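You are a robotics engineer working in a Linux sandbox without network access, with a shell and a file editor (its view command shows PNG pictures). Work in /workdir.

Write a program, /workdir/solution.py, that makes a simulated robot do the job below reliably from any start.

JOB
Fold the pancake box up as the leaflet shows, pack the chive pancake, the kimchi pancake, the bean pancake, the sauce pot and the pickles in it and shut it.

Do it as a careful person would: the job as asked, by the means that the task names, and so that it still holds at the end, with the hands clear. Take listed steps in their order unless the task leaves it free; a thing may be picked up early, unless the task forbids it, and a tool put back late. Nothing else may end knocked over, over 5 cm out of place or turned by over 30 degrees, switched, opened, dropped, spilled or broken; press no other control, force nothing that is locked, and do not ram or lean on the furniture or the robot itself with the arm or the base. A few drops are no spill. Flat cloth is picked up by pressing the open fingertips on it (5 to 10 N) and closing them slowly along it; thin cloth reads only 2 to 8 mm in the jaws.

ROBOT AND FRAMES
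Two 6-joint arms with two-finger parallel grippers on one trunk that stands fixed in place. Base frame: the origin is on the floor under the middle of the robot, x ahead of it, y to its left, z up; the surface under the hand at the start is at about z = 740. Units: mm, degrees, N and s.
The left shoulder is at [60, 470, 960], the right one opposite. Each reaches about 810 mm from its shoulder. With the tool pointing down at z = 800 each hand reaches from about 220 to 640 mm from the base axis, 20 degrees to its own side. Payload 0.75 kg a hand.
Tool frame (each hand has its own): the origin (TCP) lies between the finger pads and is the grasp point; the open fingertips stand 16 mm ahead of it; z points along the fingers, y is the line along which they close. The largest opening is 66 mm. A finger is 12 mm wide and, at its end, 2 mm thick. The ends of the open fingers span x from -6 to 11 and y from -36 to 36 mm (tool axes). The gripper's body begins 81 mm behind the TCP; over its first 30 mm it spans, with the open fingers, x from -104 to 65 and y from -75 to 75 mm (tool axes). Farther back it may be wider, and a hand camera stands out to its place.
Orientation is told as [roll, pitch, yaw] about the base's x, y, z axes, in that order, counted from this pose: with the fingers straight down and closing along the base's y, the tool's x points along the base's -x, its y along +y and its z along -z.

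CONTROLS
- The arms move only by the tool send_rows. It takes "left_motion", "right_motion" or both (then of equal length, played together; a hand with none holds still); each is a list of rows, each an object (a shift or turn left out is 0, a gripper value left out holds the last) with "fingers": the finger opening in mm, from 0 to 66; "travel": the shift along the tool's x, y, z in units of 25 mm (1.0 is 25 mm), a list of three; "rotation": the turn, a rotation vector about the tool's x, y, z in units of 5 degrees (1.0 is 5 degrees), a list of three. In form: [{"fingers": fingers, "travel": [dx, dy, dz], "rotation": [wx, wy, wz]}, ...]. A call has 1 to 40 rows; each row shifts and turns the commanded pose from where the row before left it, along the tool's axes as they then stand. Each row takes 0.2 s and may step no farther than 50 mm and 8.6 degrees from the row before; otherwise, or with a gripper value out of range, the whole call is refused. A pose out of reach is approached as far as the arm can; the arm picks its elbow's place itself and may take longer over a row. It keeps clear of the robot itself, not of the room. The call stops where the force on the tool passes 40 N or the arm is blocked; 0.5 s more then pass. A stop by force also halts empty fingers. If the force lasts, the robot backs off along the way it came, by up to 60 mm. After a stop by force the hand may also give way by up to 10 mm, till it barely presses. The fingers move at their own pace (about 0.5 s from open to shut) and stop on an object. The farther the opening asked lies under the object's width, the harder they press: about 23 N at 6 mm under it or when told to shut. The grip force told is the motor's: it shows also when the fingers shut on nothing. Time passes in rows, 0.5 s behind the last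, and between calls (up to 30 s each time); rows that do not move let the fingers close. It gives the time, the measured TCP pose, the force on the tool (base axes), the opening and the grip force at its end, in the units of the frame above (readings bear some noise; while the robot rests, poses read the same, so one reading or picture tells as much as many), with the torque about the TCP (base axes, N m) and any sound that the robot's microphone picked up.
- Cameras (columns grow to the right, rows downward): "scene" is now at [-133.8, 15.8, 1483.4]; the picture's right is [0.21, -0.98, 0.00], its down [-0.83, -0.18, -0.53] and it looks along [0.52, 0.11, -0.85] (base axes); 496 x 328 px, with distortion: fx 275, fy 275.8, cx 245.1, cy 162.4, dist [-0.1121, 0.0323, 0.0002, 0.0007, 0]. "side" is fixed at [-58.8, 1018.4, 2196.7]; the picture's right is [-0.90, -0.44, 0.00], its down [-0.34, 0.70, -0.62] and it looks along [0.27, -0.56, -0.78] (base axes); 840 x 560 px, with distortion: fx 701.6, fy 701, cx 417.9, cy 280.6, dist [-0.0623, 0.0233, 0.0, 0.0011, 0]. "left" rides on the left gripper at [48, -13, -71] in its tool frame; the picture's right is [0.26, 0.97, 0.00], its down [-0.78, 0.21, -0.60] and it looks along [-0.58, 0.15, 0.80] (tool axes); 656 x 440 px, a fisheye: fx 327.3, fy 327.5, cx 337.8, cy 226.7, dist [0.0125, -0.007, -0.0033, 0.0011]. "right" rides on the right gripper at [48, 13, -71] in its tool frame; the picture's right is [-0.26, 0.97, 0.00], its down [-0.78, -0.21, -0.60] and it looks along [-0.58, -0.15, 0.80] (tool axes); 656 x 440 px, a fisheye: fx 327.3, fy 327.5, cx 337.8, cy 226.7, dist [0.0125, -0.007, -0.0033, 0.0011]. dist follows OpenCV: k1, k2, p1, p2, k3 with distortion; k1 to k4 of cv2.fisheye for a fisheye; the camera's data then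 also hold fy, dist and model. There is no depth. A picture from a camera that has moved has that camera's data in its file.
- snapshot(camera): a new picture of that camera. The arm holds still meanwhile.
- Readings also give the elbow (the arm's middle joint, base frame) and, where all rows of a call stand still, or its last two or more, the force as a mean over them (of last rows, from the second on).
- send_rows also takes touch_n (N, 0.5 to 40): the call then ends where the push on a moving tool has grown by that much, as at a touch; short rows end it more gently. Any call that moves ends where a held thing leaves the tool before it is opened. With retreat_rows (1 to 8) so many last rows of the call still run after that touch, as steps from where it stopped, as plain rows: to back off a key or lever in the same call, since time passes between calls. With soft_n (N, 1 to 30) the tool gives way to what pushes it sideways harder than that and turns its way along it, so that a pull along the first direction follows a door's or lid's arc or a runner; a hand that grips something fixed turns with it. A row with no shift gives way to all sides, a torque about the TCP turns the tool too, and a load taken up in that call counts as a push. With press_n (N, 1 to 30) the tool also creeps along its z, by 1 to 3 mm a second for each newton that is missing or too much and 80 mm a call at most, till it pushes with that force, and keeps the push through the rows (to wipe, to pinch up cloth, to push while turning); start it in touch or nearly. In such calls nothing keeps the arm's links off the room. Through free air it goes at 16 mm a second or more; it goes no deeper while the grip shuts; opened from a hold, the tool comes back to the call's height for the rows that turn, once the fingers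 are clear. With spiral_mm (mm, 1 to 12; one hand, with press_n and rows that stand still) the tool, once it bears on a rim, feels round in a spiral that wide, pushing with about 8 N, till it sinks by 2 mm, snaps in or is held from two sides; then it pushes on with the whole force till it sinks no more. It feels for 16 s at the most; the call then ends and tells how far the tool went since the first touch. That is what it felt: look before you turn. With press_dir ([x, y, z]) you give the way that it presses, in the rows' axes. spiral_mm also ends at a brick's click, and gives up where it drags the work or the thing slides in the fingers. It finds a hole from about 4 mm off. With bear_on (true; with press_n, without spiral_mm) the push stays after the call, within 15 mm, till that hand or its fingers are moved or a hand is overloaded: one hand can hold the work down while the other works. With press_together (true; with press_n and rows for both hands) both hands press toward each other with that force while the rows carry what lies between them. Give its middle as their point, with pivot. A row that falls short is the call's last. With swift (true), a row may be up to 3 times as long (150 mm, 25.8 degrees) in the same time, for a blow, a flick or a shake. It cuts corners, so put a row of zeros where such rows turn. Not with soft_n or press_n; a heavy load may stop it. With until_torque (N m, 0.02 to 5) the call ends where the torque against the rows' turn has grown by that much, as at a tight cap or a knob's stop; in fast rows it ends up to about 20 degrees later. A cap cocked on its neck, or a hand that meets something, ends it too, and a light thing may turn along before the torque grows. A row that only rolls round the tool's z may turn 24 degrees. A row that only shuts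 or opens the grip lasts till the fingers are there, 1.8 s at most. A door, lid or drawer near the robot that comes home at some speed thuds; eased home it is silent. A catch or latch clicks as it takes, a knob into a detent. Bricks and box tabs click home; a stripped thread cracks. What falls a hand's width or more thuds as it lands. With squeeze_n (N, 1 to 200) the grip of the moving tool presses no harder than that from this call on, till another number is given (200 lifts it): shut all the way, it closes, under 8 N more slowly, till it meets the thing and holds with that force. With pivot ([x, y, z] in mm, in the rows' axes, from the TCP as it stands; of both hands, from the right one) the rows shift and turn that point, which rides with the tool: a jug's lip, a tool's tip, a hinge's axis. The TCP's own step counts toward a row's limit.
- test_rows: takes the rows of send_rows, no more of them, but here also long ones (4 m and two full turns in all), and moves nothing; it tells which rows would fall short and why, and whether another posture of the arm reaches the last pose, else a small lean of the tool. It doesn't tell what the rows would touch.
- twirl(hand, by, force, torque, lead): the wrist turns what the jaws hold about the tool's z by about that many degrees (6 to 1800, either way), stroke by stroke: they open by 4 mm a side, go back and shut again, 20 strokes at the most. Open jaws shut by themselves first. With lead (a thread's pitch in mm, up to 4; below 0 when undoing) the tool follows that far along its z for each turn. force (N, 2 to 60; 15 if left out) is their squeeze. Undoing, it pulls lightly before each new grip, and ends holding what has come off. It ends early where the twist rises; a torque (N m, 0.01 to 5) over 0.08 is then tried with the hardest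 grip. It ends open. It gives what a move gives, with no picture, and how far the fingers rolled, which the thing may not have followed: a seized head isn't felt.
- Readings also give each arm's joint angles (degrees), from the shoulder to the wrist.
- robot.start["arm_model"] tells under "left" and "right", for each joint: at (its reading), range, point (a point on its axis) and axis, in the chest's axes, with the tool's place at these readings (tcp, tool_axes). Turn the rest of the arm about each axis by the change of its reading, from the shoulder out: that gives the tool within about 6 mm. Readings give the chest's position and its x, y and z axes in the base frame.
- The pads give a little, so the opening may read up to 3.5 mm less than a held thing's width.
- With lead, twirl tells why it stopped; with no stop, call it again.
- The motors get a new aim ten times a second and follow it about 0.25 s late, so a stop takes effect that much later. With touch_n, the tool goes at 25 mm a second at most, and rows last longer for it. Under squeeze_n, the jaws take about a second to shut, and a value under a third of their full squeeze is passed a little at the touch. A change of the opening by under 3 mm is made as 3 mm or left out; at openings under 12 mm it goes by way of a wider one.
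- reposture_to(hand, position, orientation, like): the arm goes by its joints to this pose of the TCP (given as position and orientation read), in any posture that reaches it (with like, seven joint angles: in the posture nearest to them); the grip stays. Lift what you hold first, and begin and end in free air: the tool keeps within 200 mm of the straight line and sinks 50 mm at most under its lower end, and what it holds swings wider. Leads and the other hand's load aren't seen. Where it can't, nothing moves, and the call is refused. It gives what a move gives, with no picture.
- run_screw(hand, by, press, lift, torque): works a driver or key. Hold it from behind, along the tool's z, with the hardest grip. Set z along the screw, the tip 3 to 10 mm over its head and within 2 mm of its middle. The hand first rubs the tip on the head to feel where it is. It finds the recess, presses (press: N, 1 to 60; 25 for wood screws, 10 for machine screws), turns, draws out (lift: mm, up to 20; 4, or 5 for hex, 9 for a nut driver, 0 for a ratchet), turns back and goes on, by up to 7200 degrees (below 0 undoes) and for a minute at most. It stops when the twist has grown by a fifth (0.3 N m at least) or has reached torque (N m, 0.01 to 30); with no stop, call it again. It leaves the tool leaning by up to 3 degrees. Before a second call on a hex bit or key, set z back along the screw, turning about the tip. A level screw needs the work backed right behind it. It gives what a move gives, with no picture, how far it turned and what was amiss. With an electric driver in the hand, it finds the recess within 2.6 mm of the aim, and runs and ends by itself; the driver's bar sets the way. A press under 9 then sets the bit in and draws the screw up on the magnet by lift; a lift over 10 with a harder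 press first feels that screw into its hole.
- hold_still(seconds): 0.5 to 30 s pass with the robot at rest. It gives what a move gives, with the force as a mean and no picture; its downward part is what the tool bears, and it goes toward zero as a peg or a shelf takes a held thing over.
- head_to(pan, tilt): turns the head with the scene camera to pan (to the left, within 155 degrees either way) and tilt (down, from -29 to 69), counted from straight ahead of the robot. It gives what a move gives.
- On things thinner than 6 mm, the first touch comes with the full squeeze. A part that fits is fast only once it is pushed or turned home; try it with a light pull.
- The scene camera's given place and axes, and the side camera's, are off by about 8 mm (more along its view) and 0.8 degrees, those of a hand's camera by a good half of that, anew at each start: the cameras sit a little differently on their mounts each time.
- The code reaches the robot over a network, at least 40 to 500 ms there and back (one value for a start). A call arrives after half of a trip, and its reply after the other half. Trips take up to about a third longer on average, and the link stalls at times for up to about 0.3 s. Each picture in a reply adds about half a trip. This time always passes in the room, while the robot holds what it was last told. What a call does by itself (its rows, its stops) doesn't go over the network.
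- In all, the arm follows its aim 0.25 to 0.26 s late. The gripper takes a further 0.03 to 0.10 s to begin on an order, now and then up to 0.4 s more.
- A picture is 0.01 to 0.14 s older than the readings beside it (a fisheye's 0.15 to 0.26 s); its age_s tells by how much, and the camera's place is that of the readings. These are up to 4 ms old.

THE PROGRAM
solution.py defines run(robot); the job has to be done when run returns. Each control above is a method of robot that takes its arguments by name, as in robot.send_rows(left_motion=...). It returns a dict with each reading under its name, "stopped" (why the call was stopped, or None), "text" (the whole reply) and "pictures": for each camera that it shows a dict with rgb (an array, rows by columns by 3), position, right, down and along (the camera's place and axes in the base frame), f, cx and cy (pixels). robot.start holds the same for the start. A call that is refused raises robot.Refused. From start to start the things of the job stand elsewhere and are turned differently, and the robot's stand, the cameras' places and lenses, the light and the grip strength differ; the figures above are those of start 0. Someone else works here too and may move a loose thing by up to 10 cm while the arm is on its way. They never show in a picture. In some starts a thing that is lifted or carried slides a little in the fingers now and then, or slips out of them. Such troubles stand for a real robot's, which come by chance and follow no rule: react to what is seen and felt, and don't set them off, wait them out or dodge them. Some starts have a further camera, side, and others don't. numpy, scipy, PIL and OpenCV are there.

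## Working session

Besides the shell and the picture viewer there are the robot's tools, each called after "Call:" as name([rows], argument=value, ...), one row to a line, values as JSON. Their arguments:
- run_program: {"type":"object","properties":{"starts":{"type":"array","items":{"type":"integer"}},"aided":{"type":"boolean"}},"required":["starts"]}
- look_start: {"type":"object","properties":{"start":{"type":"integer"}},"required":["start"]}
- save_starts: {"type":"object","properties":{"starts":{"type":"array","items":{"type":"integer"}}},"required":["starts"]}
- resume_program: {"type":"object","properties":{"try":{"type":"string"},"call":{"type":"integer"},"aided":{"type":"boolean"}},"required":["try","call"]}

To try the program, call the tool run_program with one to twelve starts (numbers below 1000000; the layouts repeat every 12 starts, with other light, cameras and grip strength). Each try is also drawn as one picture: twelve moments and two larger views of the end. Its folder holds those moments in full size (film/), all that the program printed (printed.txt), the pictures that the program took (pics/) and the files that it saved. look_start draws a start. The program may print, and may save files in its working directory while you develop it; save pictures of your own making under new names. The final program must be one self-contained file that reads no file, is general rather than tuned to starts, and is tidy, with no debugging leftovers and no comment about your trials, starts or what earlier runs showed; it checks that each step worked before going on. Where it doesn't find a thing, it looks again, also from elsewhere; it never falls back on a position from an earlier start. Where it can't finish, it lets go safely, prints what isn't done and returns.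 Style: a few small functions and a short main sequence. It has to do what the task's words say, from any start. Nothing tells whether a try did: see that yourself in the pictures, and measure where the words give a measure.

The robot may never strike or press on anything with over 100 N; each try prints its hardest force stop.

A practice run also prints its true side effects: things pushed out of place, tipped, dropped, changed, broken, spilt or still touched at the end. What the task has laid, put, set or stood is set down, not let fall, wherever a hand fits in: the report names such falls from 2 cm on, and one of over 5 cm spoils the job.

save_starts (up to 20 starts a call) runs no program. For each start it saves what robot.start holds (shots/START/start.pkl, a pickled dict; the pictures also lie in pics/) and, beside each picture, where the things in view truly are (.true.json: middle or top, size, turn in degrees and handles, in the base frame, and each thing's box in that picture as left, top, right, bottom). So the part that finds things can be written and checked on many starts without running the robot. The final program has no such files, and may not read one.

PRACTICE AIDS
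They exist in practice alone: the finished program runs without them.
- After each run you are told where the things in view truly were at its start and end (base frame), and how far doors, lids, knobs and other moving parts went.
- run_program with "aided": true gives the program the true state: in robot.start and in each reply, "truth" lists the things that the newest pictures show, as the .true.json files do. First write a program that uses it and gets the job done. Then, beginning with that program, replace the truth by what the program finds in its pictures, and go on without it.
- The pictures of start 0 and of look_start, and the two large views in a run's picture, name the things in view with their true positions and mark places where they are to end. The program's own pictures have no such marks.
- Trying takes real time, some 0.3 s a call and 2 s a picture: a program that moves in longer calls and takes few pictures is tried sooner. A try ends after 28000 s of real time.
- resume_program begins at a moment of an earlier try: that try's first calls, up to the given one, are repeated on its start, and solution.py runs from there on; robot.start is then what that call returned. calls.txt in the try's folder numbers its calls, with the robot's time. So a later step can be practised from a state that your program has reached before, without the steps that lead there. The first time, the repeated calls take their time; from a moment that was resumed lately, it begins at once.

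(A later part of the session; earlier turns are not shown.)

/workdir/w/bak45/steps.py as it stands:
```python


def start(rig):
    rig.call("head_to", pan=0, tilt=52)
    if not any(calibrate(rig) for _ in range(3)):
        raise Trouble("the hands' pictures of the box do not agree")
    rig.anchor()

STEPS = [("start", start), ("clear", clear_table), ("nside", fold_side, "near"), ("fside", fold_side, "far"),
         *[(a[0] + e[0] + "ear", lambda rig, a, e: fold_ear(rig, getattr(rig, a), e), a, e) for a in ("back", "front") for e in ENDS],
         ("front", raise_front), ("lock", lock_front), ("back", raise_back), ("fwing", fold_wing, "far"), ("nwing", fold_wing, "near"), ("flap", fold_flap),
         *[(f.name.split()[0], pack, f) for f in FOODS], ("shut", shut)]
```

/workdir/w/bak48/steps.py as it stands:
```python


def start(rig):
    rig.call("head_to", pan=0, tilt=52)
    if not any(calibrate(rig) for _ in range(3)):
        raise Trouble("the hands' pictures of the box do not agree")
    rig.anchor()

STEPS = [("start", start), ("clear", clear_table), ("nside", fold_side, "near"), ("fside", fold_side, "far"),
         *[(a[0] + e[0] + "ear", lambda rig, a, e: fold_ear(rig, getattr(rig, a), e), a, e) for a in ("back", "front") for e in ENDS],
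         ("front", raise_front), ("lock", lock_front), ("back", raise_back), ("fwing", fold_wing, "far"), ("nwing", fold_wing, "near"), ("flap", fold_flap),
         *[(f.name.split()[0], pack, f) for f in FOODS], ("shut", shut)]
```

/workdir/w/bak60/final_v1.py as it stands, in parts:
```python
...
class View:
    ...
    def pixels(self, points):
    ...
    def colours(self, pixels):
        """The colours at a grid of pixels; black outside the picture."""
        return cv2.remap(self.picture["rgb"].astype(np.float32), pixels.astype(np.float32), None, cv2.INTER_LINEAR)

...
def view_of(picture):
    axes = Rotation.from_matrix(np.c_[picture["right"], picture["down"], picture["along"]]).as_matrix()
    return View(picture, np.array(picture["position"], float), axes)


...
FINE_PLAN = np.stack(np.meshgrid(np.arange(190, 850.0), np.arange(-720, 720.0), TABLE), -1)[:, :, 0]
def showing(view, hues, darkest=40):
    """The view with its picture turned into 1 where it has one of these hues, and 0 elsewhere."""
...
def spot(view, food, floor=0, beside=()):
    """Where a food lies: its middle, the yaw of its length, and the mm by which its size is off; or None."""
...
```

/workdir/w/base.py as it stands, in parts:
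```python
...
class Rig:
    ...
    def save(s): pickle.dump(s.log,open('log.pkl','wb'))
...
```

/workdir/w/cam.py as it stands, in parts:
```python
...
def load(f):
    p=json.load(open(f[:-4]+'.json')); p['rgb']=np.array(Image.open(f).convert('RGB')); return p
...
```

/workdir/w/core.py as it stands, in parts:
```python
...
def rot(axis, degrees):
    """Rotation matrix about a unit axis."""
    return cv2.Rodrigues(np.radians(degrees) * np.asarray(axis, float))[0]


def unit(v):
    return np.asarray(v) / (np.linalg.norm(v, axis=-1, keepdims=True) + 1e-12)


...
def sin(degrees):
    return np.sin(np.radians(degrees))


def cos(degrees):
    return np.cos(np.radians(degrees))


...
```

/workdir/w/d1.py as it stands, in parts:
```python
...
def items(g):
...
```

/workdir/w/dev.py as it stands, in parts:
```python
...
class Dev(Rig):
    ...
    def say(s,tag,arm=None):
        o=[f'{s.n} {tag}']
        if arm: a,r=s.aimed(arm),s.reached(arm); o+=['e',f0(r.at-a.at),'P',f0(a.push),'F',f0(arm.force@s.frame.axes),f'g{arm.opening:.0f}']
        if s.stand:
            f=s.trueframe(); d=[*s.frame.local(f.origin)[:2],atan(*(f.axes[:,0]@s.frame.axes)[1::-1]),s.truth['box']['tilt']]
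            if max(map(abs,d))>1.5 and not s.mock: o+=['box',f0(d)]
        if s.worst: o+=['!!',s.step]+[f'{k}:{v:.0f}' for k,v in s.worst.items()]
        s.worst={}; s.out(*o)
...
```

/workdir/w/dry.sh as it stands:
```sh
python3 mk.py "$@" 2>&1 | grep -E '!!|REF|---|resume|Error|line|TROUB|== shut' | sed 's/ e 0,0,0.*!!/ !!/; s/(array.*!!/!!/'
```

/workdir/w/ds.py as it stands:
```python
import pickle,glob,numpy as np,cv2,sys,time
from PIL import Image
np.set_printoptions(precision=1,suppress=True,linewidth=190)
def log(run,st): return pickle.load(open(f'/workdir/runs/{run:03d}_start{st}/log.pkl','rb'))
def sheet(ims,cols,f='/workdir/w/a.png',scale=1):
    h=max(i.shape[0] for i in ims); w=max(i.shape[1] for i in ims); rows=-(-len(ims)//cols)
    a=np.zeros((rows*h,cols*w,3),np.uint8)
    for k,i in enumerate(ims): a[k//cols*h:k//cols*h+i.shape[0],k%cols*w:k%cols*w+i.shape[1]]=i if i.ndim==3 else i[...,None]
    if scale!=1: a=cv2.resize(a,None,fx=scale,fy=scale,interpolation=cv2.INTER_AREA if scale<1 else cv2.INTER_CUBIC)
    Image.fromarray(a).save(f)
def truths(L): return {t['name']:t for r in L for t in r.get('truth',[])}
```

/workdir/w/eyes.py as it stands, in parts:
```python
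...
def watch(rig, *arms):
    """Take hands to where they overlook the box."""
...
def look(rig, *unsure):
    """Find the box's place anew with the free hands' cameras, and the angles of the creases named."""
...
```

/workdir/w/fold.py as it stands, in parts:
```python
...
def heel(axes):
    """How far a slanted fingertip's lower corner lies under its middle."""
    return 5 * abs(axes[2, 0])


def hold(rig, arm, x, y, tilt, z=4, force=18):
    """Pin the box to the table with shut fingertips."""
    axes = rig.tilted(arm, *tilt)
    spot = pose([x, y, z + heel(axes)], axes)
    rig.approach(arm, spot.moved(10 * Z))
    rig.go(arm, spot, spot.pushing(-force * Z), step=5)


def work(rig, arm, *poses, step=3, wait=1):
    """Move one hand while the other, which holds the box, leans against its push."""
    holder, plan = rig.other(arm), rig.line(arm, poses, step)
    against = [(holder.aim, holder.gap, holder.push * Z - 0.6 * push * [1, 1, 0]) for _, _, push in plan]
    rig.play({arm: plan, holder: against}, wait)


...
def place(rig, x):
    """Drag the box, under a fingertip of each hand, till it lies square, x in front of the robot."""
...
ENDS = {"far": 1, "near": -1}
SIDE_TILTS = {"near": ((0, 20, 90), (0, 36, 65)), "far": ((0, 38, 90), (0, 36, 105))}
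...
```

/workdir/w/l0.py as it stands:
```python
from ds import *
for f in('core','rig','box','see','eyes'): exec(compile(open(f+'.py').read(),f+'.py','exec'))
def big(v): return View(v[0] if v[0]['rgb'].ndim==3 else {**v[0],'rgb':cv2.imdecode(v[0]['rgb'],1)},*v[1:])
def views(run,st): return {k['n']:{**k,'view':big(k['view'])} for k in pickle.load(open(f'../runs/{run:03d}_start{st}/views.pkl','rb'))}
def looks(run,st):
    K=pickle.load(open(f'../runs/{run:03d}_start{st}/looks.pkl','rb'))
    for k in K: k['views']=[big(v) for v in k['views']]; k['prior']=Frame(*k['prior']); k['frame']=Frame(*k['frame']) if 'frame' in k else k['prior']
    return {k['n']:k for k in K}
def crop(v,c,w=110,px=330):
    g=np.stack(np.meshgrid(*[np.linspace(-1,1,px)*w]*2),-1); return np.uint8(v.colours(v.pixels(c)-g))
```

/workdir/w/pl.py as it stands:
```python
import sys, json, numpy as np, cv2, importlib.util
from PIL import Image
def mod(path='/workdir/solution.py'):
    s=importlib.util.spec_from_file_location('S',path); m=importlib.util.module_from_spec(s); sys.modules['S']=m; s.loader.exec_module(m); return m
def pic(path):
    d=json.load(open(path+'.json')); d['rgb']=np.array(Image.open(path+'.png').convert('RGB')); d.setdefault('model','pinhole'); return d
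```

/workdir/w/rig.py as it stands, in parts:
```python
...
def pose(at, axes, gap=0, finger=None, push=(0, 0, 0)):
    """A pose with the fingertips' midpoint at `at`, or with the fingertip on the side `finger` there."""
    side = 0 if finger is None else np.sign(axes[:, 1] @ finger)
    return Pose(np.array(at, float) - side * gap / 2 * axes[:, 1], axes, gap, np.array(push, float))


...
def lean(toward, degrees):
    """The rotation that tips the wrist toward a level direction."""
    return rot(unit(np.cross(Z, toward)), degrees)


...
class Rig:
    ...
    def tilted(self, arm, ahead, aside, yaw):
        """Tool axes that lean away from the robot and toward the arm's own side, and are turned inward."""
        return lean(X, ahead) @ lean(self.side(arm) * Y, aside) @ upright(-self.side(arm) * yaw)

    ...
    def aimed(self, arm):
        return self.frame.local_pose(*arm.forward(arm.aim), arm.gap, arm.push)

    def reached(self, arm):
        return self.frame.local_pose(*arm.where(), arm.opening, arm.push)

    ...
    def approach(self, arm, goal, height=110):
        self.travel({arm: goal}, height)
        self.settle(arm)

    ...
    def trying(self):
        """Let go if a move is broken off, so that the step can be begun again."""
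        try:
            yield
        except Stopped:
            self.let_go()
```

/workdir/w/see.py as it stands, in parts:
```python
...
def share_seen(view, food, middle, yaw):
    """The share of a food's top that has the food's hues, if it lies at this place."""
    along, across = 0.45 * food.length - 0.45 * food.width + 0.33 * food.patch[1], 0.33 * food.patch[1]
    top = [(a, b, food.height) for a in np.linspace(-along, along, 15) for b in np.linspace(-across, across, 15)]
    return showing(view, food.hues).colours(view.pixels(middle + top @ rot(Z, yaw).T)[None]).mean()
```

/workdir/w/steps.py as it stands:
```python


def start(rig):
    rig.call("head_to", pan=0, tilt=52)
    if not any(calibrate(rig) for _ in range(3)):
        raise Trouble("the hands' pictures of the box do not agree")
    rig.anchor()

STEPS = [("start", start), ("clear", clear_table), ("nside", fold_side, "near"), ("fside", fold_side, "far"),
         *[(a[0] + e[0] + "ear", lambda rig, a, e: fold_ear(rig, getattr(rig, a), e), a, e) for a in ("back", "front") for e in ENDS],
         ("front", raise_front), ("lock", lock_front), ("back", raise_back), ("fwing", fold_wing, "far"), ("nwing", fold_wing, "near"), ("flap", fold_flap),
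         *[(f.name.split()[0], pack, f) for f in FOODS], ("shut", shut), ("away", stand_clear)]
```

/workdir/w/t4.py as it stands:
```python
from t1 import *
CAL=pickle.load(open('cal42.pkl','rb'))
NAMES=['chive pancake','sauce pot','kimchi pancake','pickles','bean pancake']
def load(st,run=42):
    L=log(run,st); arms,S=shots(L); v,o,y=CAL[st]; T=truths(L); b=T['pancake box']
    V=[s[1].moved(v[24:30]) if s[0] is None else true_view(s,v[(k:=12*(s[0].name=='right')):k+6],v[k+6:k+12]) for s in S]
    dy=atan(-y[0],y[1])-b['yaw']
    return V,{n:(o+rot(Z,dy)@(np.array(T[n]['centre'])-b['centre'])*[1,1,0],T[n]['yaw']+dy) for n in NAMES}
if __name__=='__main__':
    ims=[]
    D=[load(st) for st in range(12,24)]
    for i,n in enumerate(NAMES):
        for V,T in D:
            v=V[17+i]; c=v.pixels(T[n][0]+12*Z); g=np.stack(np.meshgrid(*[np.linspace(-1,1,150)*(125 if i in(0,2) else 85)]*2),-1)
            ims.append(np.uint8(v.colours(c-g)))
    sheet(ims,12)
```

Call:
resume_program(try="062_start160", call=115, aided=true)

```text
start 160: the program ran to its end; ended at 204 s after 1 calls; force stops 0; side effects: jeon box is still touched; jeon box right side is still touched; picture: runs/065_start160/film.png
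truly, at the start (base frame, mm): pancake box middle [432.0, 58.0, 741.0], turned 158.0 degrees; chive pancake middle [303.0, 392.0, 748.0], turned -132.0 degrees; pancake box inside top [432.0, 57.0, 743.0], turned 158.0 degrees; kimchi pancake middle [638.0, 428.0, 748.0], turned 130.0 degrees; bean pancake middle [585.0, 309.0, 748.0], turned 130.0 degrees; sauce pot middle [565.0, -389.0, 752.0], turned -25.0 degrees; pickles middle [435.0, -371.0, 752.0], turned -60.0 degrees; pancake box right front ear middle [361.0, 219.0, 741.0], turned to -0.0 degrees (shut 90.0, open 0.0); pancake box right side middle [316.0, 105.0, 741.0], turned to 0.0 degrees (shut 90.0, open 0.0); pancake box front wall middle [477.0, 170.0, 741.0], turned to -0.0 degrees (shut 90.0, open 0.0); pancake box wall top middle [488.0, 196.0, 741.0], turned to -0.0 degrees (shut 90.0, open 0.0); pancake box inner wall middle [498.0, 221.0, 741.0], turned to 0.0 degrees (shut 90.0, open 0.0); pancake box right back ear middle [271.0, -7.0, 741.0], turned to 0.0 degrees (shut 90.0, open 0.0); pancake box right lid wing middle [236.0, -121.0, 741.0], turned to 0.0 degrees (shut 90.0, open 0.0); pancake box back wall middle [388.0, -54.0, 741.0], turned to -0.0 degrees (shut 90.0, open 0.0); pancake box lid middle [345.0, -161.0, 741.0], turned to 0.0 degrees (shut 90.0, open 0.0)
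truly, at the end (base frame, mm): pancake box middle [463.0, 3.0, 741.0], turned 179.0 degrees; chive pancake middle [303.0, 392.0, 748.0], turned -132.0 degrees; pancake box inside top [463.0, 1.0, 743.0], turned 179.0 degrees; kimchi pancake middle [638.0, 428.0, 748.0], turned 130.0 degrees; bean pancake middle [585.0, 309.0, 748.0], turned 130.0 degrees; sauce pot middle [583.0, -404.0, 752.0], turned -25.0 degrees; pickles middle [476.0, -425.0, 752.0], turned -60.0 degrees; pancake box right side middle [338.0, 4.0, 742.0], turned to 0.0 degrees (shut 90.0, open 0.0); pancake box right back ear middle [336.0, -116.0, 742.0], turned to 0.0 degrees (shut 90.0, open 0.0); pancake box front wall middle [465.0, 123.0, 742.0], turned to 0.0 degrees (shut 90.0, open 0.0); pancake box back wall middle [462.0, -118.0, 741.0], turned to 0.0 degrees (shut 90.0, open 0.0); pancake box wall top middle [465.0, 151.0, 742.0], turned to -0.0 degrees (shut 90.0, open 0.0); pancake box right front ear middle [339.0, 127.0, 742.0], turned to 0.0 degrees (shut 90.0, open 0.0); pancake box left side middle [589.0, 1.0, 742.0], turned to 0.0 degrees (shut 90.0, open 0.0); pancake box inner wall middle [466.0, 178.0, 742.0], turned to -0.0 degrees (shut 90.0, open 0.0); pancake box left front ear middle [590.0, 123.0, 742.0], turned to 0.0 degrees (shut 90.0, open 0.0)
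truly, parts that move: pancake box right front ear turns from 90 (shut) to 0 (open) degrees: -0 at the start, -0 to -0 on the way, 0 at the end; pancake box right side turns from 90 (shut) to 0 (open) degrees: 0 at the start, 0 to 0 on the way, 0 at the end; pancake box front wall turns from 90 (shut) to 0 (open) degrees: -0 at the start, -0 to -0 on the way, 0 at the end; pancake box wall top turns from 90 (shut) to 0 (open) degrees: -0 at the start, -0 to -0 on the way, -0 at the end; pancake box inner wall turns from 90 (shut) to 0 (open) degrees: 0 at the start, 0 to 0 on the way, -0 at the end; pancake box right back ear turns from 90 (shut) to 0 (open) degrees: 0 at the start, 0 to 0 on the way, 0 at the end; pancake box right lid wing turns from 90 (shut) to 0 (open) degrees: 0 at the start, 0 to 0.1 on the way, 0.1 at the end; pancake box back wall turns from 90 (shut) to 0 (open) degrees: -0 at the start, -0 to -0 on the way, 0 at the end
{'right_position': [344.1, -20.1, 765.9], 'right_orientation': [-12.6, -19.3, 93.7], 'right_force': [-10.5, 0.5, 0.8], 'right_moment': [-0.2, 0.7, 0.0], 'right_opening': 66.1, 'right_grip_force': 0.3, 'right_joint angles': [57.4, 39.1, 0.0, 94.0, 2.2, 24.0, -36.1], 'right_elbow': [187.0, -272.0, 1155.1], "right joints allow a turn about the tool's z of": [210.0, -140.0]}
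```

```bash
cd /workdir; cat > solution.py <<'E'
def run(robot):
    s=robot.start
    print({k:v for k,v in s.items() if k in('right_position','right_force','right_orientation')})
    robot.snapshot(camera='right')
E
```

```text
(no output)
```

Call:
resume_program(try="062_start160", call=116)

```text
start 160: the program ran to its end; ended at 208 s after 1 calls; force stops 0; side effects: jeon box is still touched; picture: runs/066_start160/film.png
truly, at the start (base frame, mm): pancake box middle [432.0, 58.0, 741.0], turned 158.0 degrees; chive pancake middle [303.0, 392.0, 748.0], turned -132.0 degrees; pancake box inside top [432.0, 57.0, 743.0], turned 158.0 degrees; kimchi pancake middle [638.0, 428.0, 748.0], turned 130.0 degrees; bean pancake middle [585.0, 309.0, 748.0], turned 130.0 degrees; sauce pot middle [565.0, -389.0, 752.0], turned -25.0 degrees; pickles middle [435.0, -371.0, 752.0], turned -60.0 degrees; pancake box right front ear middle [361.0, 219.0, 741.0], turned to -0.0 degrees (shut 90.0, open 0.0); pancake box right side middle [316.0, 105.0, 741.0], turned to 0.0 degrees (shut 90.0, open 0.0); pancake box front wall middle [477.0, 170.0, 741.0], turned to -0.0 degrees (shut 90.0, open 0.0); pancake box wall top middle [488.0, 196.0, 741.0], turned to -0.0 degrees (shut 90.0, open 0.0); pancake box inner wall middle [498.0, 221.0, 741.0], turned to 0.0 degrees (shut 90.0, open 0.0); pancake box right back ear middle [271.0, -7.0, 741.0], turned to 0.0 degrees (shut 90.0, open 0.0); pancake box right lid wing middle [236.0, -121.0, 741.0], turned to 0.0 degrees (shut 90.0, open 0.0); pancake box back wall middle [388.0, -54.0, 741.0], turned to -0.0 degrees (shut 90.0, open 0.0); pancake box lid middle [345.0, -161.0, 741.0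], turned to 0.0 degrees (shut 90.0, open 0.0)
truly, at the end (base frame, mm): pancake box middle [465.0, 3.0, 741.0], turned 180.0 degrees; chive pancake middle [303.0, 392.0, 748.0], turned -132.0 degrees; pancake box inside top [465.0, 2.0, 743.0], turned 180.0 degrees; kimchi pancake middle [638.0, 428.0, 748.0], turned 130.0 degrees; bean pancake middle [585.0, 309.0, 748.0], turned 130.0 degrees; sauce pot middle [583.0, -404.0, 752.0], turned -25.0 degrees; pickles middle [476.0, -425.0, 752.0], turned -60.0 degrees; pancake box right side middle [339.0, 4.0, 742.0], turned to 0.0 degrees (shut 90.0, open 0.0); pancake box right back ear middle [338.0, -116.0, 742.0], turned to 0.0 degrees (shut 90.0, open 0.0); pancake box front wall middle [466.0, 124.0, 742.0], turned to 0.1 degrees (shut 90.0, open 0.0); pancake box back wall middle [464.0, -117.0, 742.0], turned to 0.0 degrees (shut 90.0, open 0.0); pancake box wall top middle [466.0, 151.0, 742.0], turned to -0.0 degrees (shut 90.0, open 0.0); pancake box right front ear middle [340.0, 127.0, 742.0], turned to 0.0 degrees (shut 90.0, open 0.0); pancake box left side middle [590.0, 2.0, 742.0], turned to 0.0 degrees (shut 90.0, open 0.0); pancake box inner wall middle [466.0, 178.0, 742.0], turned to -0.0 degrees (shut 90.0, open 0.0); pancake box left front ear middle [591.0, 125.0, 742.0], turned to 0.0 degrees (shut 90.0, open 0.0)
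truly, parts that move: pancake box right front ear turns from 90 (shut) to 0 (open) degrees: -0 at the start, -0 to -0 on the way, 0 at the end; pancake box right side turns from 90 (shut) to 0 (open) degrees: 0 at the start, 0 to 0 on the way, 0 at the end; pancake box front wall turns from 90 (shut) to 0 (open) degrees: -0 at the start, -0 to 0.1 on the way, 0.1 at the end; pancake box wall top turns from 90 (shut) to 0 (open) degrees: -0 at the start, -0 to -0 on the way, -0 at the end; pancake box inner wall turns from 90 (shut) to 0 (open) degrees: 0 at the start, 0 to 0 on the way, -0 at the end; pancake box right back ear turns from 90 (shut) to 0 (open) degrees: 0 at the start, 0 to 0 on the way, 0 at the end; pancake box right lid wing turns from 90 (shut) to 0 (open) degrees: 0 at the start, 0 to 0 on the way, 0 at the end; pancake box back wall turns from 90 (shut) to 0 (open) degrees: -0 at the start, -0 to -0 on the way, 0 at the end
{'right_position': [384.3, -42.5, 799.9], 'right_orientation': [-26.2, -17.5, 94.7], 'right_force': [4.0, 6.3, -4.0]}
```

```bash
cd /workdir; python3 - <<'E'
from PIL import Image
import glob
fs=[sorted(glob.glob(f'runs/{r}_start160/pics/*right.png'))[-1] for r in('065','066')]
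W=Image.new('RGB',(1312,440))
for i,f in enumerate(fs): W.paste(Image.open(f),(i*656,0))
W.save('w/a.png')
E
```

```text
(no output)
```

View /workdir/w/a.png

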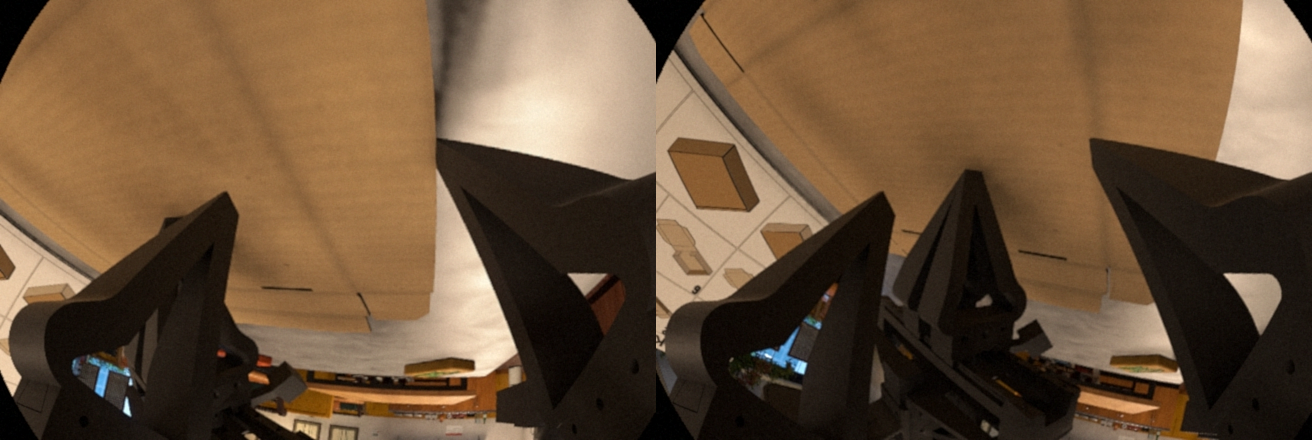

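```bash
cd /workdir/w; cat > x30.py <<'E'
def trial(rig):
    end='near'; arm,out=rig.back,ENDS[end]*X
    for yaw in (-10,0,10):
     watch(rig,*rig.arms); look(rig); place(rig,460); hold(rig, rig.front, 35 * ENDS[end], 0, SIDE_TILTS[end][1])
     for sl in (5,12,20):
      watch(rig,arm); look(rig)
      for push in (10,16,22):
        hinge,axes,r,lift,down=101.5*out+22*Y,rot(Z,yaw)@rig.tilted(arm,*SIDE_TILTS[end][0]),47.2,7,3
        def finger(reach, z, slope, inward=0, upward=0):
            return pose(hinge + reach * out + (z + heel(axes)) * Z, lean(out, slope+sl-12) @ axes, 66, out, upward * Z - inward * out)
        with rig.trying():
          rig.approach(arm, finger(r + 7, 10, 10),20)
          work(rig, arm, finger(r + 6, 0, 10, 0, -down), finger(r, 0, 10, 0.4 * push, -down), finger(r, 0, 12, push, 1-down), step=2); e1=rig.reached(arm).at-rig.aimed(arm).at
          work(rig, arm, *[finger(r * cos(a), r * sin(a), 12 + a / 3, push, lift * min(a / 18, 1) - push * sin(a)) for a in (6,12)], step=5, wait=3); e2=rig.reached(arm).at-rig.aimed(arm).at
          rig.say(f'T yaw={yaw} sl={sl} push={push} z {e1[2]:.1f} {e2[2]+r*sin(12):.1f} x {e1[0]:.1f} {e2[0]:.1f} ang {rig.recent.get("near side")}')
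          work(rig, arm, finger(r+7,10,12),step=5)
STEPS=STEPS[:2]+[('trial',trial)]
E
python3 mk.py steps.py+x30.py resume=063_start160:clear; sh dry.sh steps.py+x30.py dry=0 | grep '!!' | head; python3 mk.py steps.py+x30.py resume=063_start160:clear
```

```text
resume 063_start160 call 84
37 holding 1.00 46.0 3.0 !! clear Bleaf:-8
59 T yaw=-10 sl=5 push=10 z 0.0 9.8 x 0.0 0.0 ang None !! trial hands:6
65 T yaw=-10 sl=5 push=16 z 0.0 9.8 x 0.0 0.0 ang None !! trial hands:12
71 T yaw=-10 sl=5 push=22 z 0.0 9.8 x 0.0 0.0 ang None !! trial hands:12
74 look !! trial hands:13
78 T yaw=-10 sl=12 push=10 z 0.0 9.8 x 0.0 0.0 ang None !! trial hands:11
84 T yaw=-10 sl=12 push=16 z 0.0 9.8 x 0.0 0.0 ang None !! trial hands:17
90 T yaw=-10 sl=12 push=22 z 0.0 9.8 x 0.0 0.0 ang None !! trial hands:17
93 look !! trial hands:14
96 T yaw=-10 sl=20 push=10 z 0.0 9.8 x 0.0 0.0 ang None !! trial hands:20
resume 063_start160 call 84
```

Call:
resume_program(try="063_start160", call=84, aided=true)

```text
start 160: the program ran to its end; ended at 718 s after 297 calls; force stops 0; side effects: jeon box is still touched; picture: runs/067_start160/film.png
truly, at the start (base frame, mm): pancake box middle [432.0, 58.0, 741.0], turned 158.0 degrees; chive pancake middle [303.0, 392.0, 748.0], turned -132.0 degrees; pancake box inside top [432.0, 57.0, 743.0], turned 158.0 degrees; kimchi pancake middle [638.0, 428.0, 748.0], turned 130.0 degrees; bean pancake middle [585.0, 309.0, 748.0], turned 130.0 degrees; sauce pot middle [565.0, -389.0, 752.0], turned -25.0 degrees; pickles middle [435.0, -371.0, 752.0], turned -60.0 degrees; pancake box right front ear middle [361.0, 219.0, 741.0], turned to -0.0 degrees (shut 90.0, open 0.0); pancake box right side middle [316.0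, 105.0, 741.0], turned to 0.0 degrees (shut 90.0, open 0.0); pancake box front wall middle [477.0, 170.0, 741.0], turned to -0.0 degrees (shut 90.0, open 0.0); pancake box wall top middle [488.0, 196.0, 741.0], turned to -0.0 degrees (shut 90.0, open 0.0); pancake box inner wall middle [498.0, 221.0, 741.0], turned to 0.0 degrees (shut 90.0, open 0.0); pancake box right back ear middle [271.0, -7.0, 741.0], turned to 0.0 degrees (shut 90.0, open 0.0); pancake box right lid wing middle [236.0, -121.0, 741.0], turned to 0.0 degrees (shut 90.0, open 0.0); pancake box back wall middle [388.0, -54.0, 741.0], turned to -0.0 degrees (shut 90.0, open 0.0); pancake box lid middle [345.0, -161.0, 741.0], turned to 0.0 degrees (shut 90.0, open 0.0)
truly, at the end (base frame, mm): pancake box middle [459.0, -2.0, 741.0], turned -178.0 degrees; chive pancake middle [303.0, 392.0, 748.0], turned -132.0 degrees; pancake box inside top [459.0, -4.0, 743.0], turned -178.0 degrees; kimchi pancake middle [638.0, 428.0, 748.0], turned 130.0 degrees; bean pancake middle [585.0, 309.0, 748.0], turned 130.0 degrees; sauce pot middle [591.0, -405.0, 752.0], turned -25.0 degrees; pickles middle [477.0, -426.0, 752.0], turned -60.0 degrees; pancake box right side middle [334.0, -8.0, 742.0], turned to 0.0 degrees (shut 90.0, open 0.0); pancake box right back ear middle [339.0, -128.0, 742.0], turned to 0.0 degrees (shut 90.0, open 0.0); pancake box front wall middle [454.0, 119.0, 742.0], turned to 0.1 degrees (shut 90.0, open 0.0); pancake box back wall middle [465.0, -123.0, 741.0], turned to 0.0 degrees (shut 90.0, open 0.0); pancake box right front ear middle [329.0, 115.0, 742.0], turned to 0.0 degrees (shut 90.0, open 0.0); pancake box wall top middle [453.0, 146.0, 742.0], turned to -0.0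 degrees (shut 90.0, open 0.0); pancake box left side middle [585.0, 3.0, 742.0], turned to 0.0 degrees (shut 90.0, open 0.0); pancake box inner wall middle [452.0, 173.0, 742.0], turned to -0.0 degrees (shut 90.0, open 0.0); pancake box left front ear middle [580.0, 126.0, 742.0], turned to 0.0 degrees (shut 90.0, open 0.0)
truly, parts that move: pancake box right front ear turns from 90 (shut) to 0 (open) degrees: -0 at the start, -0 to -0 on the way, 0 at the end; pancake box right side turns from 90 (shut) to 0 (open) degrees: 0 at the start, 0 to 9.5 on the way, 0 at the end; pancake box front wall turns from 90 (shut) to 0 (open) degrees: -0 at the start, -0 to 0.2 on the way, 0.1 at the end; pancake box wall top turns from 90 (shut) to 0 (open) degrees: -0 at the start, -0 to -0 on the way, -0 at the end; pancake box inner wall turns from 90 (shut) to 0 (open) degrees: 0 at the start, 0 to 0 on the way, -0 at the end; pancake box right back ear turns from 90 (shut) to 0 (open) degrees: 0 at the start, 0 to 0 on the way, 0 at the end; pancake box right lid wing turns from 90 (shut) to 0 (open) degrees: 0 at the start, 0 to 0.1 on the way, 0.1 at the end; pancake box back wall turns from 90 (shut) to 0 (open) degrees: -0 at the start, -0 to -0 on the way, 0 at the end
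```

```bash
cd /workdir/w; grep -E " T |STOP" ../runs/067*/notes.txt
```

```text
113 T yaw=-10 sl=5 push=10 z 0.7 8.7 x -0.3 -0.4 ang 9.5
122 T yaw=-10 sl=5 push=16 z 0.9 5.7 x 0.2 -0.4 ang 6.1
131 T yaw=-10 sl=5 push=22 z 0.8 5.6 x 0.6 10.8 ang 5.5 box 11,-6,-3,0
142 T yaw=-10 sl=12 push=10 z 0.9 7.6 x -0.5 -1.0 ang 8.6
150 T yaw=-10 sl=12 push=16 z 1.0 6.0 x 0.0 -0.9 ang 6.5
158 T yaw=-10 sl=12 push=22 z 0.9 8.0 x 0.5 8.9 ang 8.2 box 9,-4,-4,0
168 T yaw=-10 sl=20 push=10 z 0.9 7.6 x -0.6 -1.1 ang 8.5
173 T yaw=-10 sl=20 push=16 z 0.9 4.9 x -0.2 -1.1 ang 5.1 box 2,0,0,0
179 T yaw=-10 sl=20 push=22 z 1.2 7.4 x 2.5 2.6 ang 8.3 box 5,0,0,0
207 T yaw=0 sl=5 push=10 z 0.9 7.7 x 0.2 -0.2 ang 8.3
216 T yaw=0 sl=5 push=16 z 1.2 7.3 x 0.5 1.2 ang 7.9 box 2,-1,-1,0
225 T yaw=0 sl=5 push=22 z 1.0 9.0 x 2.5 13.4 ang 8.9 box 12,-6,-4,0
236 T yaw=0 sl=12 push=10 z 1.2 7.5 x 0.7 -0.0 ang 8.0 box 2,-1,0,0
245 T yaw=0 sl=12 push=16 z 0.8 6.0 x 0.8 0.0 ang 6.3 box 2,-1,0,0
252 T yaw=0 sl=12 push=22 z 1.5 23.5 x 4.4 51.6 ang 0.0 box 12,-5,-3,0
260 T yaw=0 sl=20 push=10 z 1.0 7.3 x 0.3 -0.1 ang 7.6
267 T yaw=0 sl=20 push=16 z 1.1 5.7 x 0.8 -0.3 ang 5.9
274 T yaw=0 sl=20 push=22 z 1.2 7.5 x 1.3 4.2 ang 7.8 box 5,-2,-1,0
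309 T yaw=10 sl=5 push=10 z 1.2 17.0 x 0.5 24.6 ang -0.0
318 T yaw=10 sl=5 push=16 z 8.0 22.8 x 41.3 41.8 ang 0.0
327 T yaw=10 sl=5 push=22 z 3.7 11.1 x 1.8 1.6 ang 9.0
338 T yaw=10 sl=12 push=10 z 1.5 19.6 x 0.9 23.0 ang 0.1
347 T yaw=10 sl=12 push=16 z 1.4 21.0 x 1.0 37.1 ang 0.0
356 T yaw=10 sl=12 push=22 z 1.4 23.7 x 1.2 49.4 ang 0.0
366 T yaw=10 sl=20 push=10 z 1.7 17.4 x 1.3 22.3 ang 0.0
373 T yaw=10 sl=20 push=16 z 1.5 18.9 x 1.6 39.8 ang -0.0
380 T yaw=10 sl=20 push=22 z 2.1 19.7 x 1.8 49.2 ang 0.0 box 2,0,0,0
```

```bash
cd /workdir/w; cat > x30.py <<'E'
def trial(rig):
   for end in ('near','far'):
    arm,out=rig.back,ENDS[end]*X
    for yaw in (-18,-10,-3,4):
      yaw*=-ENDS[end]
      watch(rig,*rig.arms); look(rig); place(rig,{"near": 460, "far": 362}[end]); hold(rig, rig.front, 35 * ENDS[end], -8, SIDE_TILTS[end][1]); look(rig)
      for push in (11,15,19):
        hinge,axes,r,lift,down=101.5*out+22*Y,rot(Z,yaw)@rig.tilted(arm,*SIDE_TILTS[end][0]),47.2,7,3
        def finger(reach, z, slope, inward=0, upward=0):
            return pose(hinge + reach * out + (z + heel(axes)) * Z, lean(out, slope) @ axes, 66, out, upward * Z - inward * out)
        with rig.trying():
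          rig.approach(arm, finger(r + 7, 10, 10),20)
          work(rig, arm, finger(r + 6, 0, 10, 0, -down), finger(r, 0, 10, 0.4 * push, -down), finger(r, 0, 12, push, 1-down), step=2); e1=rig.reached(arm).at-rig.aimed(arm).at
          work(rig, arm, *[finger(r * cos(a), r * sin(a), 12 + a / 3, push, lift * min(a / 18, 1) - push * sin(a)) for a in (6,12)], step=5, wait=3); e2=rig.reached(arm).at-rig.aimed(arm).at
          rig.say(f'T {end} yaw={yaw} push={push} z {e1[2]:.1f} {e2[2]+r*sin(12):.1f} x {e1[0]:.1f} {e2[0]:.1f} ang {rig.recent.get(end+" side")}')
          work(rig, arm, finger(r+7,10,12),step=5)
STEPS=STEPS[:2]+[('trial',trial)]
E
sh dry.sh steps.py+x30.py dry=0 | grep '!!' | grep "push=15"; python3 mk.py steps.py+x30.py resume=061_start153:clear
```

```text
64 T near yaw=-18 push=15 z 0.0 9.8 x 0.0 0.0 ang None !! trial hands:18
86 T near yaw=-10 push=15 z 0.0 9.8 x 0.0 0.0 ang None !! trial hands:24
130 T near yaw=4 push=15 z 0.0 9.8 x 0.0 0.0 ang None !! trial hands:24
resume 061_start153 call 60
```

Call:
resume_program(try="061_start153", call=60, aided=true)

```text
start 153: the program ran to its end; ended at 757 s after 358 calls; force stops 0; side effects: jeon box is still touched; picture: runs/068_start153/film.png
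truly, at the start (base frame, mm): pancake box middle [436.0, -33.0, 741.0], turned -178.0 degrees; chive pancake middle [446.0, 453.0, 748.0], turned 38.0 degrees; pancake box inside top [436.0, -35.0, 743.0], turned -178.0 degrees; kimchi pancake middle [381.0, 316.0, 748.0], turned -70.0 degrees; bean pancake middle [661.0, 312.0, 748.0], turned -113.0 degrees; sauce pot middle [382.0, -463.0, 752.0], turned 18.0 degrees; pickles middle [627.0, -411.0, 752.0], turned -41.0 degrees; pancake box right front ear middle [308.0, 86.0, 741.0], turned to -0.0 degrees (shut 90.0, open 0.0); pancake box wall top middle [432.0, 115.0, 741.0], turned to -0.0 degrees (shut 90.0, open 0.0); pancake box inner wall middle [432.0, 142.0, 741.0], turned to 0.0 degrees (shut 90.0, open 0.0); pancake box front wall middle [433.0, 88.0, 741.0], turned to -0.0 degrees (shut 90.0, open 0.0); pancake box right side middle [311.0, -36.0, 741.0], turned to 0.0 degrees (shut 90.0, open 0.0); pancake box right back ear middle [314.0, -157.0, 741.0], turned to 0.0 degrees (shut 90.0, open 0.0); pancake box left front ear middle [558.0, 93.0, 741.0], turned to -0.0 degrees (shut 90.0, open 0.0); pancake box back wall middle [440.0, -154.0, 741.0], turned to -0.0 degrees (shut 90.0, open 0.0); pancake box right lid wing middle [327.0, -276.0, 741.0], turned to 0.0 degrees (shut 90.0, open 0.0)
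truly, at the end (base frame, mm): pancake box middle [357.0, 6.0, 741.0], turned 178.0 degrees; chive pancake middle [446.0, 453.0, 748.0], turned 38.0 degrees; pancake box inside top [357.0, 4.0, 743.0], turned 178.0 degrees; kimchi pancake middle [381.0, 316.0, 748.0], turned -70.0 degrees; bean pancake middle [661.0, 312.0, 748.0], turned -113.0 degrees; sauce pot middle [385.0, -508.0, 752.0], turned 8.0 degrees; pickles middle [627.0, -411.0, 752.0], turned -41.0 degrees; pancake box left side middle [482.0, 0.0, 742.0], turned to 1.4 degrees (shut 90.0, open 0.0); pancake box left back ear middle [477.0, -120.0, 742.0], turned to 0.1 degrees (shut 90.0, open 0.0); pancake box front wall middle [362.0, 126.0, 742.0], turned to 0.1 degrees (shut 90.0, open 0.0); pancake box wall top middle [363.0, 154.0, 742.0], turned to -0.0 degrees (shut 90.0, open 0.0); pancake box left front ear middle [488.0, 122.0, 742.0], turned to 0.0 degrees (shut 90.0, open 0.0); pancake box back wall middle [352.0, -115.0, 742.0], turned to 0.0 degrees (shut 90.0, open 0.0); pancake box right side middle [231.0, 11.0, 742.0], turned to 0.1 degrees (shut 90.0, open 0.0); pancake box inner wall middle [364.0, 180.0, 742.0], turned to -0.0 degrees (shut 90.0, open 0.0); pancake box right front ear middle [237.0, 133.0, 742.0], turned to 0.0 degrees (shut 90.0, open 0.0)
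truly, parts that move: pancake box right front ear turns from 90 (shut) to 0 (open) degrees: -0 at the start, -0 to -0 on the way, 0 at the end; pancake box wall top turns from 90 (shut) to 0 (open) degrees: -0 at the start, -0 to -0 on the way, -0 at the end; pancake box inner wall turns from 90 (shut) to 0 (open) degrees: 0 at the start, 0 to 0 on the way, -0 at the end; pancake box front wall turns from 90 (shut) to 0 (open) degrees: -0 at the start, -0 to 0.1 on the way, 0.1 at the end; pancake box right side turns from 90 (shut) to 0 (open) degrees: 0 at the start, 0 to 9.6 on the way, 0.1 at the end; pancake box right back ear turns from 90 (shut) to 0 (open) degrees: 0 at the start, 0 to 0 on the way, 0 at the end; pancake box left front ear turns from 90 (shut) to 0 (open) degrees: -0 at the start, -0 to -0 on the way, 0 at the end; pancake box back wall turns from 90 (shut) to 0 (open) degrees: -0 at the start, -0 to -0 on the way, 0 at the end
```

```bash
cd /workdir/w; grep -E " T |STOP" ../runs/068*/notes.txt; cat > t31.py <<'E'
import pickle,glob,numpy as np,sys
np.set_printoptions(precision=1,suppress=True,linewidth=190)
N=['chive pancake','kimchi pancake','bean pancake','sauce pot','pickles']
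S=[(45,32),(-45,32),(0,-48),(59,-47),(-59,-47)]
A=[]
for d in sorted(glob.glob('../runs/0%s_start*'%sys.argv[1])):
    L=pickle.load(open(d+'/log.pkl','rb')); T={}; row=[]; got={}
    for r in L:
        for t in r.get('truth',[]): T[t['name']]=t
        for n,s in zip(N,S):
            if r['step']==n.split()[0] and n in T:
                b=T['pancake box inside']; bc=np.array(b.get('centre',b.get('top'))); a=np.radians((T['pancake box']['yaw']+90)%180-90)
                v=np.array(T[n]['centre'])-bc; got[n]=np.r_[v[0]*np.cos(a)+v[1]*np.sin(a)-s[0],-v[0]*np.sin(a)+v[1]*np.cos(a)-s[1]]
    if len(got)==5: A.append(np.r_[tuple(got[n] for n in N)]); print(d[-3:],int(T['pancake box']['yaw']),A[-1])
print(np.mean(A,0),np.std(A,0),sep='\n')
E
python3 t31.py 61
```

```text
85 T near yaw=-18 push=11 z 1.2 6.3 x -0.6 -1.5 ang 6.5
93 T near yaw=-18 push=15 z 1.0 7.1 x -0.4 3.9 ang 7.2 box 4,-4,-1,0
102 T near yaw=-18 push=19 z 1.1 8.2 x 5.5 13.0 ang 8.4 box 12,-8,-4,0
137 T near yaw=-10 push=11 z 1.4 7.4 x -0.6 -1.2 ang 7.3
145 T near yaw=-10 push=15 z 1.1 5.9 x -0.1 -0.8 ang 6.1
154 T near yaw=-10 push=19 z 1.2 8.0 x 0.2 6.4 ang 8.2 box 6,-5,-2,0
180 T near yaw=-3 push=11 z 1.6 6.5 x 0.4 -0.3 ang 5.8
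188 T near yaw=-3 push=15 z 1.8 7.2 x 1.3 0.4 ang 7.2 box 2,-2,0,0
195 T near yaw=-3 push=19 z 1.4 8.1 x 1.9 8.5 ang 7.7 box 8,-6,-3,0
229 T near yaw=4 push=11 z 1.7 9.2 x 0.5 0.0 ang 9.1
238 T near yaw=4 push=15 z 1.7 8.0 x 1.2 0.5 ang 7.5 box 2,-1,0,0
246 T near yaw=4 push=19 z 1.9 9.6 x 2.1 1.7 ang 9.6 box 2,-1,0,0
281 T far yaw=18 push=11 z 0.3 9.9 x 2.1 2.4 ang 11.3
289 T far yaw=18 push=15 z 0.1 9.3 x 1.4 0.4 ang 11.0 box -2,0,1,0
296 T far yaw=18 push=19 z 0.4 4.0 x -1.0 -4.9 ang 4.9 box -6,-2,3,0
321 T far yaw=10 push=11 z 0.3 9.4 x 1.2 1.7 ang 11.5
329 T far yaw=10 push=15 z 0.4 9.2 x 0.6 -0.4 ang 10.3 box -2,-1,1,0
337 T far yaw=10 push=19 z 0.9 5.3 x -1.6 -5.4 ang 5.9 box -6,-3,3,0
364 T far yaw=3 push=11 z 0.7 9.3 x 0.6 1.2 ang 11.2
370 T far yaw=3 push=15 z 0.7 9.1 x 0.1 -1.1 ang 10.0 box -3,-1,1,0
377 T far yaw=3 push=19 z 0.9 6.4 x -2.3 -5.5 ang 7.0 box -6,-3,3,0
403 T far yaw=-4 push=11 z 1.0 10.6 x -0.1 -0.2 ang 12.8
411 T far yaw=-4 push=15 z 1.0 9.0 x -0.7 -1.4 ang 9.9 box -3,-1,1,0
417 T far yaw=-4 push=19 z 1.5 6.1 x -2.4 -4.4 ang 6.8 box -5,-3,2,0
144 179 [-2.5 -3.3 -3.6  3.2 -3.2 -0.1  1.   6.   2.   3. ]
145 -178 [ 0.1 -1.6 -1.8  3.7  2.4  1.9  1.7  7.9  4.4  2.9]
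146 179 [-0.5 -0.2  3.4  4.3 -0.1 -1.   1.9 -2.9  3.8  2. ]
147 178 [-0.  -1.4  0.8  0.5 -0.3 -0.  -0.3  0.   2.6 -1. ]
148 -178 [-1.4 -0.8 -0.5 -3.2 -2.8  0.  -1.7  4.   4.2  0.9]
149 179 [-1.6  1.8  2.4  0.3  0.8  3.   1.   4.   3.   1. ]
150 178 [-0.1  1.6  0.9 -0.5 -3.3 -2.1 -0.3  6.   3.8 -1. ]
151 0 [-2.5 -1.3 -0.5 -2.8  0.9 -1.  -3.  -3.   2.   0. ]
152 179 [-1.5 -2.2 -1.6  0.2  0.8  0.  -1.2  3.   3.8  3. ]
153 -178 [ 3.1 -2.7  0.1  0.6  2.4  1.9  1.6  4.9  2.4  1.9]
154 1 [-1.  -7.  -2.  -2.  -2.  -2.   1.2  2.9  0.2  2. ]
155 179 [ 2.4  2.8  2.5 -2.7 -2.2  4.  -0.2  0.   0.8 -0. ]
[-0.5 -1.2  0.   0.1 -0.6  0.4  0.1  2.7  2.8  1.2]
[1.7 2.5 2.  2.4 2.  1.8 1.5 3.4 1.3 1.4]
```

```bash
cd /workdir/w; export OMP_NUM_THREADS=1; cat t10.py; cat > t30.py <<'E'
from pl import *
import sys
S=mod(sys.argv[1])
p='/workdir/runs/062_start166/pics/'
v=S.view_of(pic(p+'580_left')); F=S.FOODS
def plan(v,f,c,floor=3):
    g=S.FINE_PLAN[c[1]+720-80:c[1]+720+80,c[0]-190-80:c[0]-190+80]
    px=v.pixels(g+(floor+f.height)*S.Z)
    a=np.uint8(v.colours(px)); m=S.showing(v,f.hues).colours(px)>.5; m2=S.showing(v,f.hues).colours(v.pixels(g+7*S.Z))>.5; pl=S.showing(v,('grey','brown'),65).colours(px)>.5
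    return np.hstack([a,np.uint8(np.dstack([m,m2,pl]))*255])
ims=[plan(v,F[2],(404,-40))]
print(S.spot(v,F[0],3))
for n in('697','751'):
    w=S.view_of(pic('/workdir/runs/062_start163/pics/%s_right'%n)); ims.append(plan(w,F[3],(450,-45))); print(S.spot(w,F[3],3))
Image.fromarray(np.hstack(ims)).resize((1440,240),0).save('a.png')
E
python3 t30.py bak60/final_v1.py
```

```text
from l0 import *
from t4 import load,NAMES
from multiprocessing import Pool
def one(st):
    V,T=load(st); V=[View(v.picture,v.origin,v.axes) for v in V]; o=[str(st),len(table_top(V[0]))]
    for f in FOODS:
        c,y=T[f.name]; R=[spot(v,f) for v in V[1:]]; i=16+NAMES.index(f.name); r=R[i]
        e=[np.linalg.norm(q[0]-c) for q in R if q]
        o+=[f'| {len(e)} max{max(e,default=0):.0f}',f'{r[2]:.1f} s{share_seen(V[i+1],f,*r[:2]):.2f}' if r else 'NONE']
    return ' '.join(map(str,o))
print(*Pool(2).map(one,range(12,24)),sep='\n')
(array([462.70962524,  25.05841064, 743.        ]), 82.7249984741211, np.float64(10.650146484375))
(array([462.77453613, -49.034729  , 743.        ]), 8.746162414550781, np.float64(5.624336242675781))
None
```

View /workdir/w/a.png

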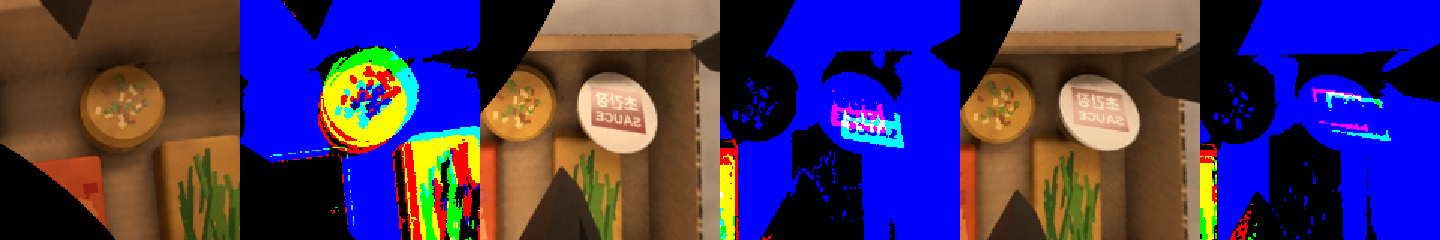

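```bash
cd /workdir/w; export OMP_NUM_THREADS=1; ls -d ../runs/*/views.pkl | sed 's/.*runs.//;s/_.*//' | uniq -c | tr '\n' ' '; cat > t32.py <<'E'
from l0 import *
from multiprocessing import Pool
import glob,json
from PIL import Image
def cands(view, food, floor=0, beside=()):
    top, marked = view.pixels(FINE_PLAN + (floor + food.height) * Z), showing(view, food.hues)
    patch = marked.colours(top) > 0.5
    if food.patch[0] > food.length - 10:
        patch &= marked.colours(view.pixels(FINE_PLAN + (floor + 4) * Z)) > 0.5
    patch = np.uint8(patch)
    for other, middle, yaw in beside:
        corners = cv2.boxPoints((tuple((middle - FINE_PLAN[0, 0])[:2]), (other.length + 4, other.width + 4), float(yaw)))
        cv2.fillConvexPoly(patch, np.int32(corners + 0.5), 0)
    patch = cv2.morphologyEx(patch, cv2.MORPH_CLOSE, np.ones((9, 9)))
    plains, found = [showing(view, ("grey", "brown"), d).colours(top) for d in (65,45)], []
    for contour in cv2.findContours(patch, cv2.RETR_EXTERNAL, cv2.CHAIN_APPROX_NONE)[0]:
        (x, y), (a, b), yaw = cv2.minAreaRect(contour)
        off = abs(np.array([max(a, b), min(a, b)]) - food.patch)
        if (off < 0.22 * np.array(food.patch)).all() and cv2.contourArea(contour) > 0.6 * a * b:
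            ring = np.int32(contour[:, 0] + 5 * unit(contour[:, 0] - (x, y)))
            found.append((FINE_PLAN[0, 0] + (x, y, floor),off.max(),cv2.contourArea(contour)/a/b,*[p.take(ring @ [1, patch.shape[1]], mode="clip").mean() for p in plains]))
    return found
def one(d):
    run,st=int(d.split('/')[2][:3]),int(d.split('start')[1].split('/')[0]); V=list(views(run,st).values()); o=[]
    for i,f in enumerate(FOODS):
        K=[k for k in V if k['step']==f.name.split()[0]]
        if not K: continue
        k=K[-1]; T=k['true']; key=lambda f:f.name.replace(' ','')
        C=cands(k['view'],f,3,[(g,*T[key(g)][:2]) for g in FOODS[:min(i,2)]])
        good=[c for c in C if np.linalg.norm(c[0]-T[key(f)][0])<12]
        o.append((f.name,run,st,len(C)-len(good),*(good[0][1:] if good else [99,0,0,0]),share_seen(k['view'],f,T[key(f)][0]+3*Z,T[key(f)][1])))
    return o
R=sum(Pool(2).map(one,glob.glob('../runs/061*/views.pkl')+glob.glob('../runs/053*/views.pkl')),[])
np.set_printoptions(precision=2)
for f in FOODS:
    A=np.array([r[3:] for r in R if r[0]==f.name]); print(f.name,len(A),'false',A[:,0].sum(),'off',np.sort(A[:,1])[-4:],'fill',np.sort(A[:,2])[:4],'ring65',np.sort(A[:,3])[:4],'ring45',np.sort(A[:,4])[:4],'share',np.sort(A[:,5])[:4])
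from pl import pic
print(cands(view_of(pic('/workdir/runs/062_start166/pics/580_left')),FOODS[2],3))
E
python3 t32.py
```

```text
      2 049       1 051       1 052      12 053       4 054       1 055       1 056       1 057       1 058       1 059       1 060      12 061       1 063       1 064       1 067       1 068 chive pancake 22 false 3.0 off [4.18 6.94 7.31 9.93] fill [0.84 0.87 0.88 0.9 ] ring65 [0.51 0.55 0.55 0.57] ring45 [0.76 0.76 0.79 0.82] share [0.72 0.78 0.78 0.79]
kimchi pancake 22 false 0.0 off [1.7  1.94 2.   2.  ] fill [0.96 0.96 0.96 0.96] ring65 [0.56 0.61 0.66 0.69] ring45 [0.77 0.78 0.83 0.83] share [0.72 0.76 0.78 0.79]
bean pancake 22 false 0.0 off [4.   5.   5.   5.15] fill [0.76 0.77 0.77 0.77] ring65 [0.49 0.62 0.72 0.75] ring45 [0.83 0.83 0.84 0.84] share [0.69 0.7  0.71 0.73]
sauce pot 15 false 1.0 off [0.77 0.79 1.24 5.  ] fill [0.86 0.9  0.92 0.92] ring65 [0.99 0.99 1.   1.  ] ring45 [0.99 0.99 1.   1.  ] share [0.72 0.77 0.82 0.82]
pickles 15 false 0.0 off [1.11 1.21 1.22 1.23] fill [0.92 0.92 0.93 0.93] ring65 [0.99 0.99 0.99 1.  ] ring45 [1. 1. 1. 1.] share [0.92 0.93 0.93 0.94]
[(array([406.5, -50. , 743. ]), np.float64(3.6047630310058594), 0.8040120586877733, np.float32(0.49626517), np.float32(0.8104378))]
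```

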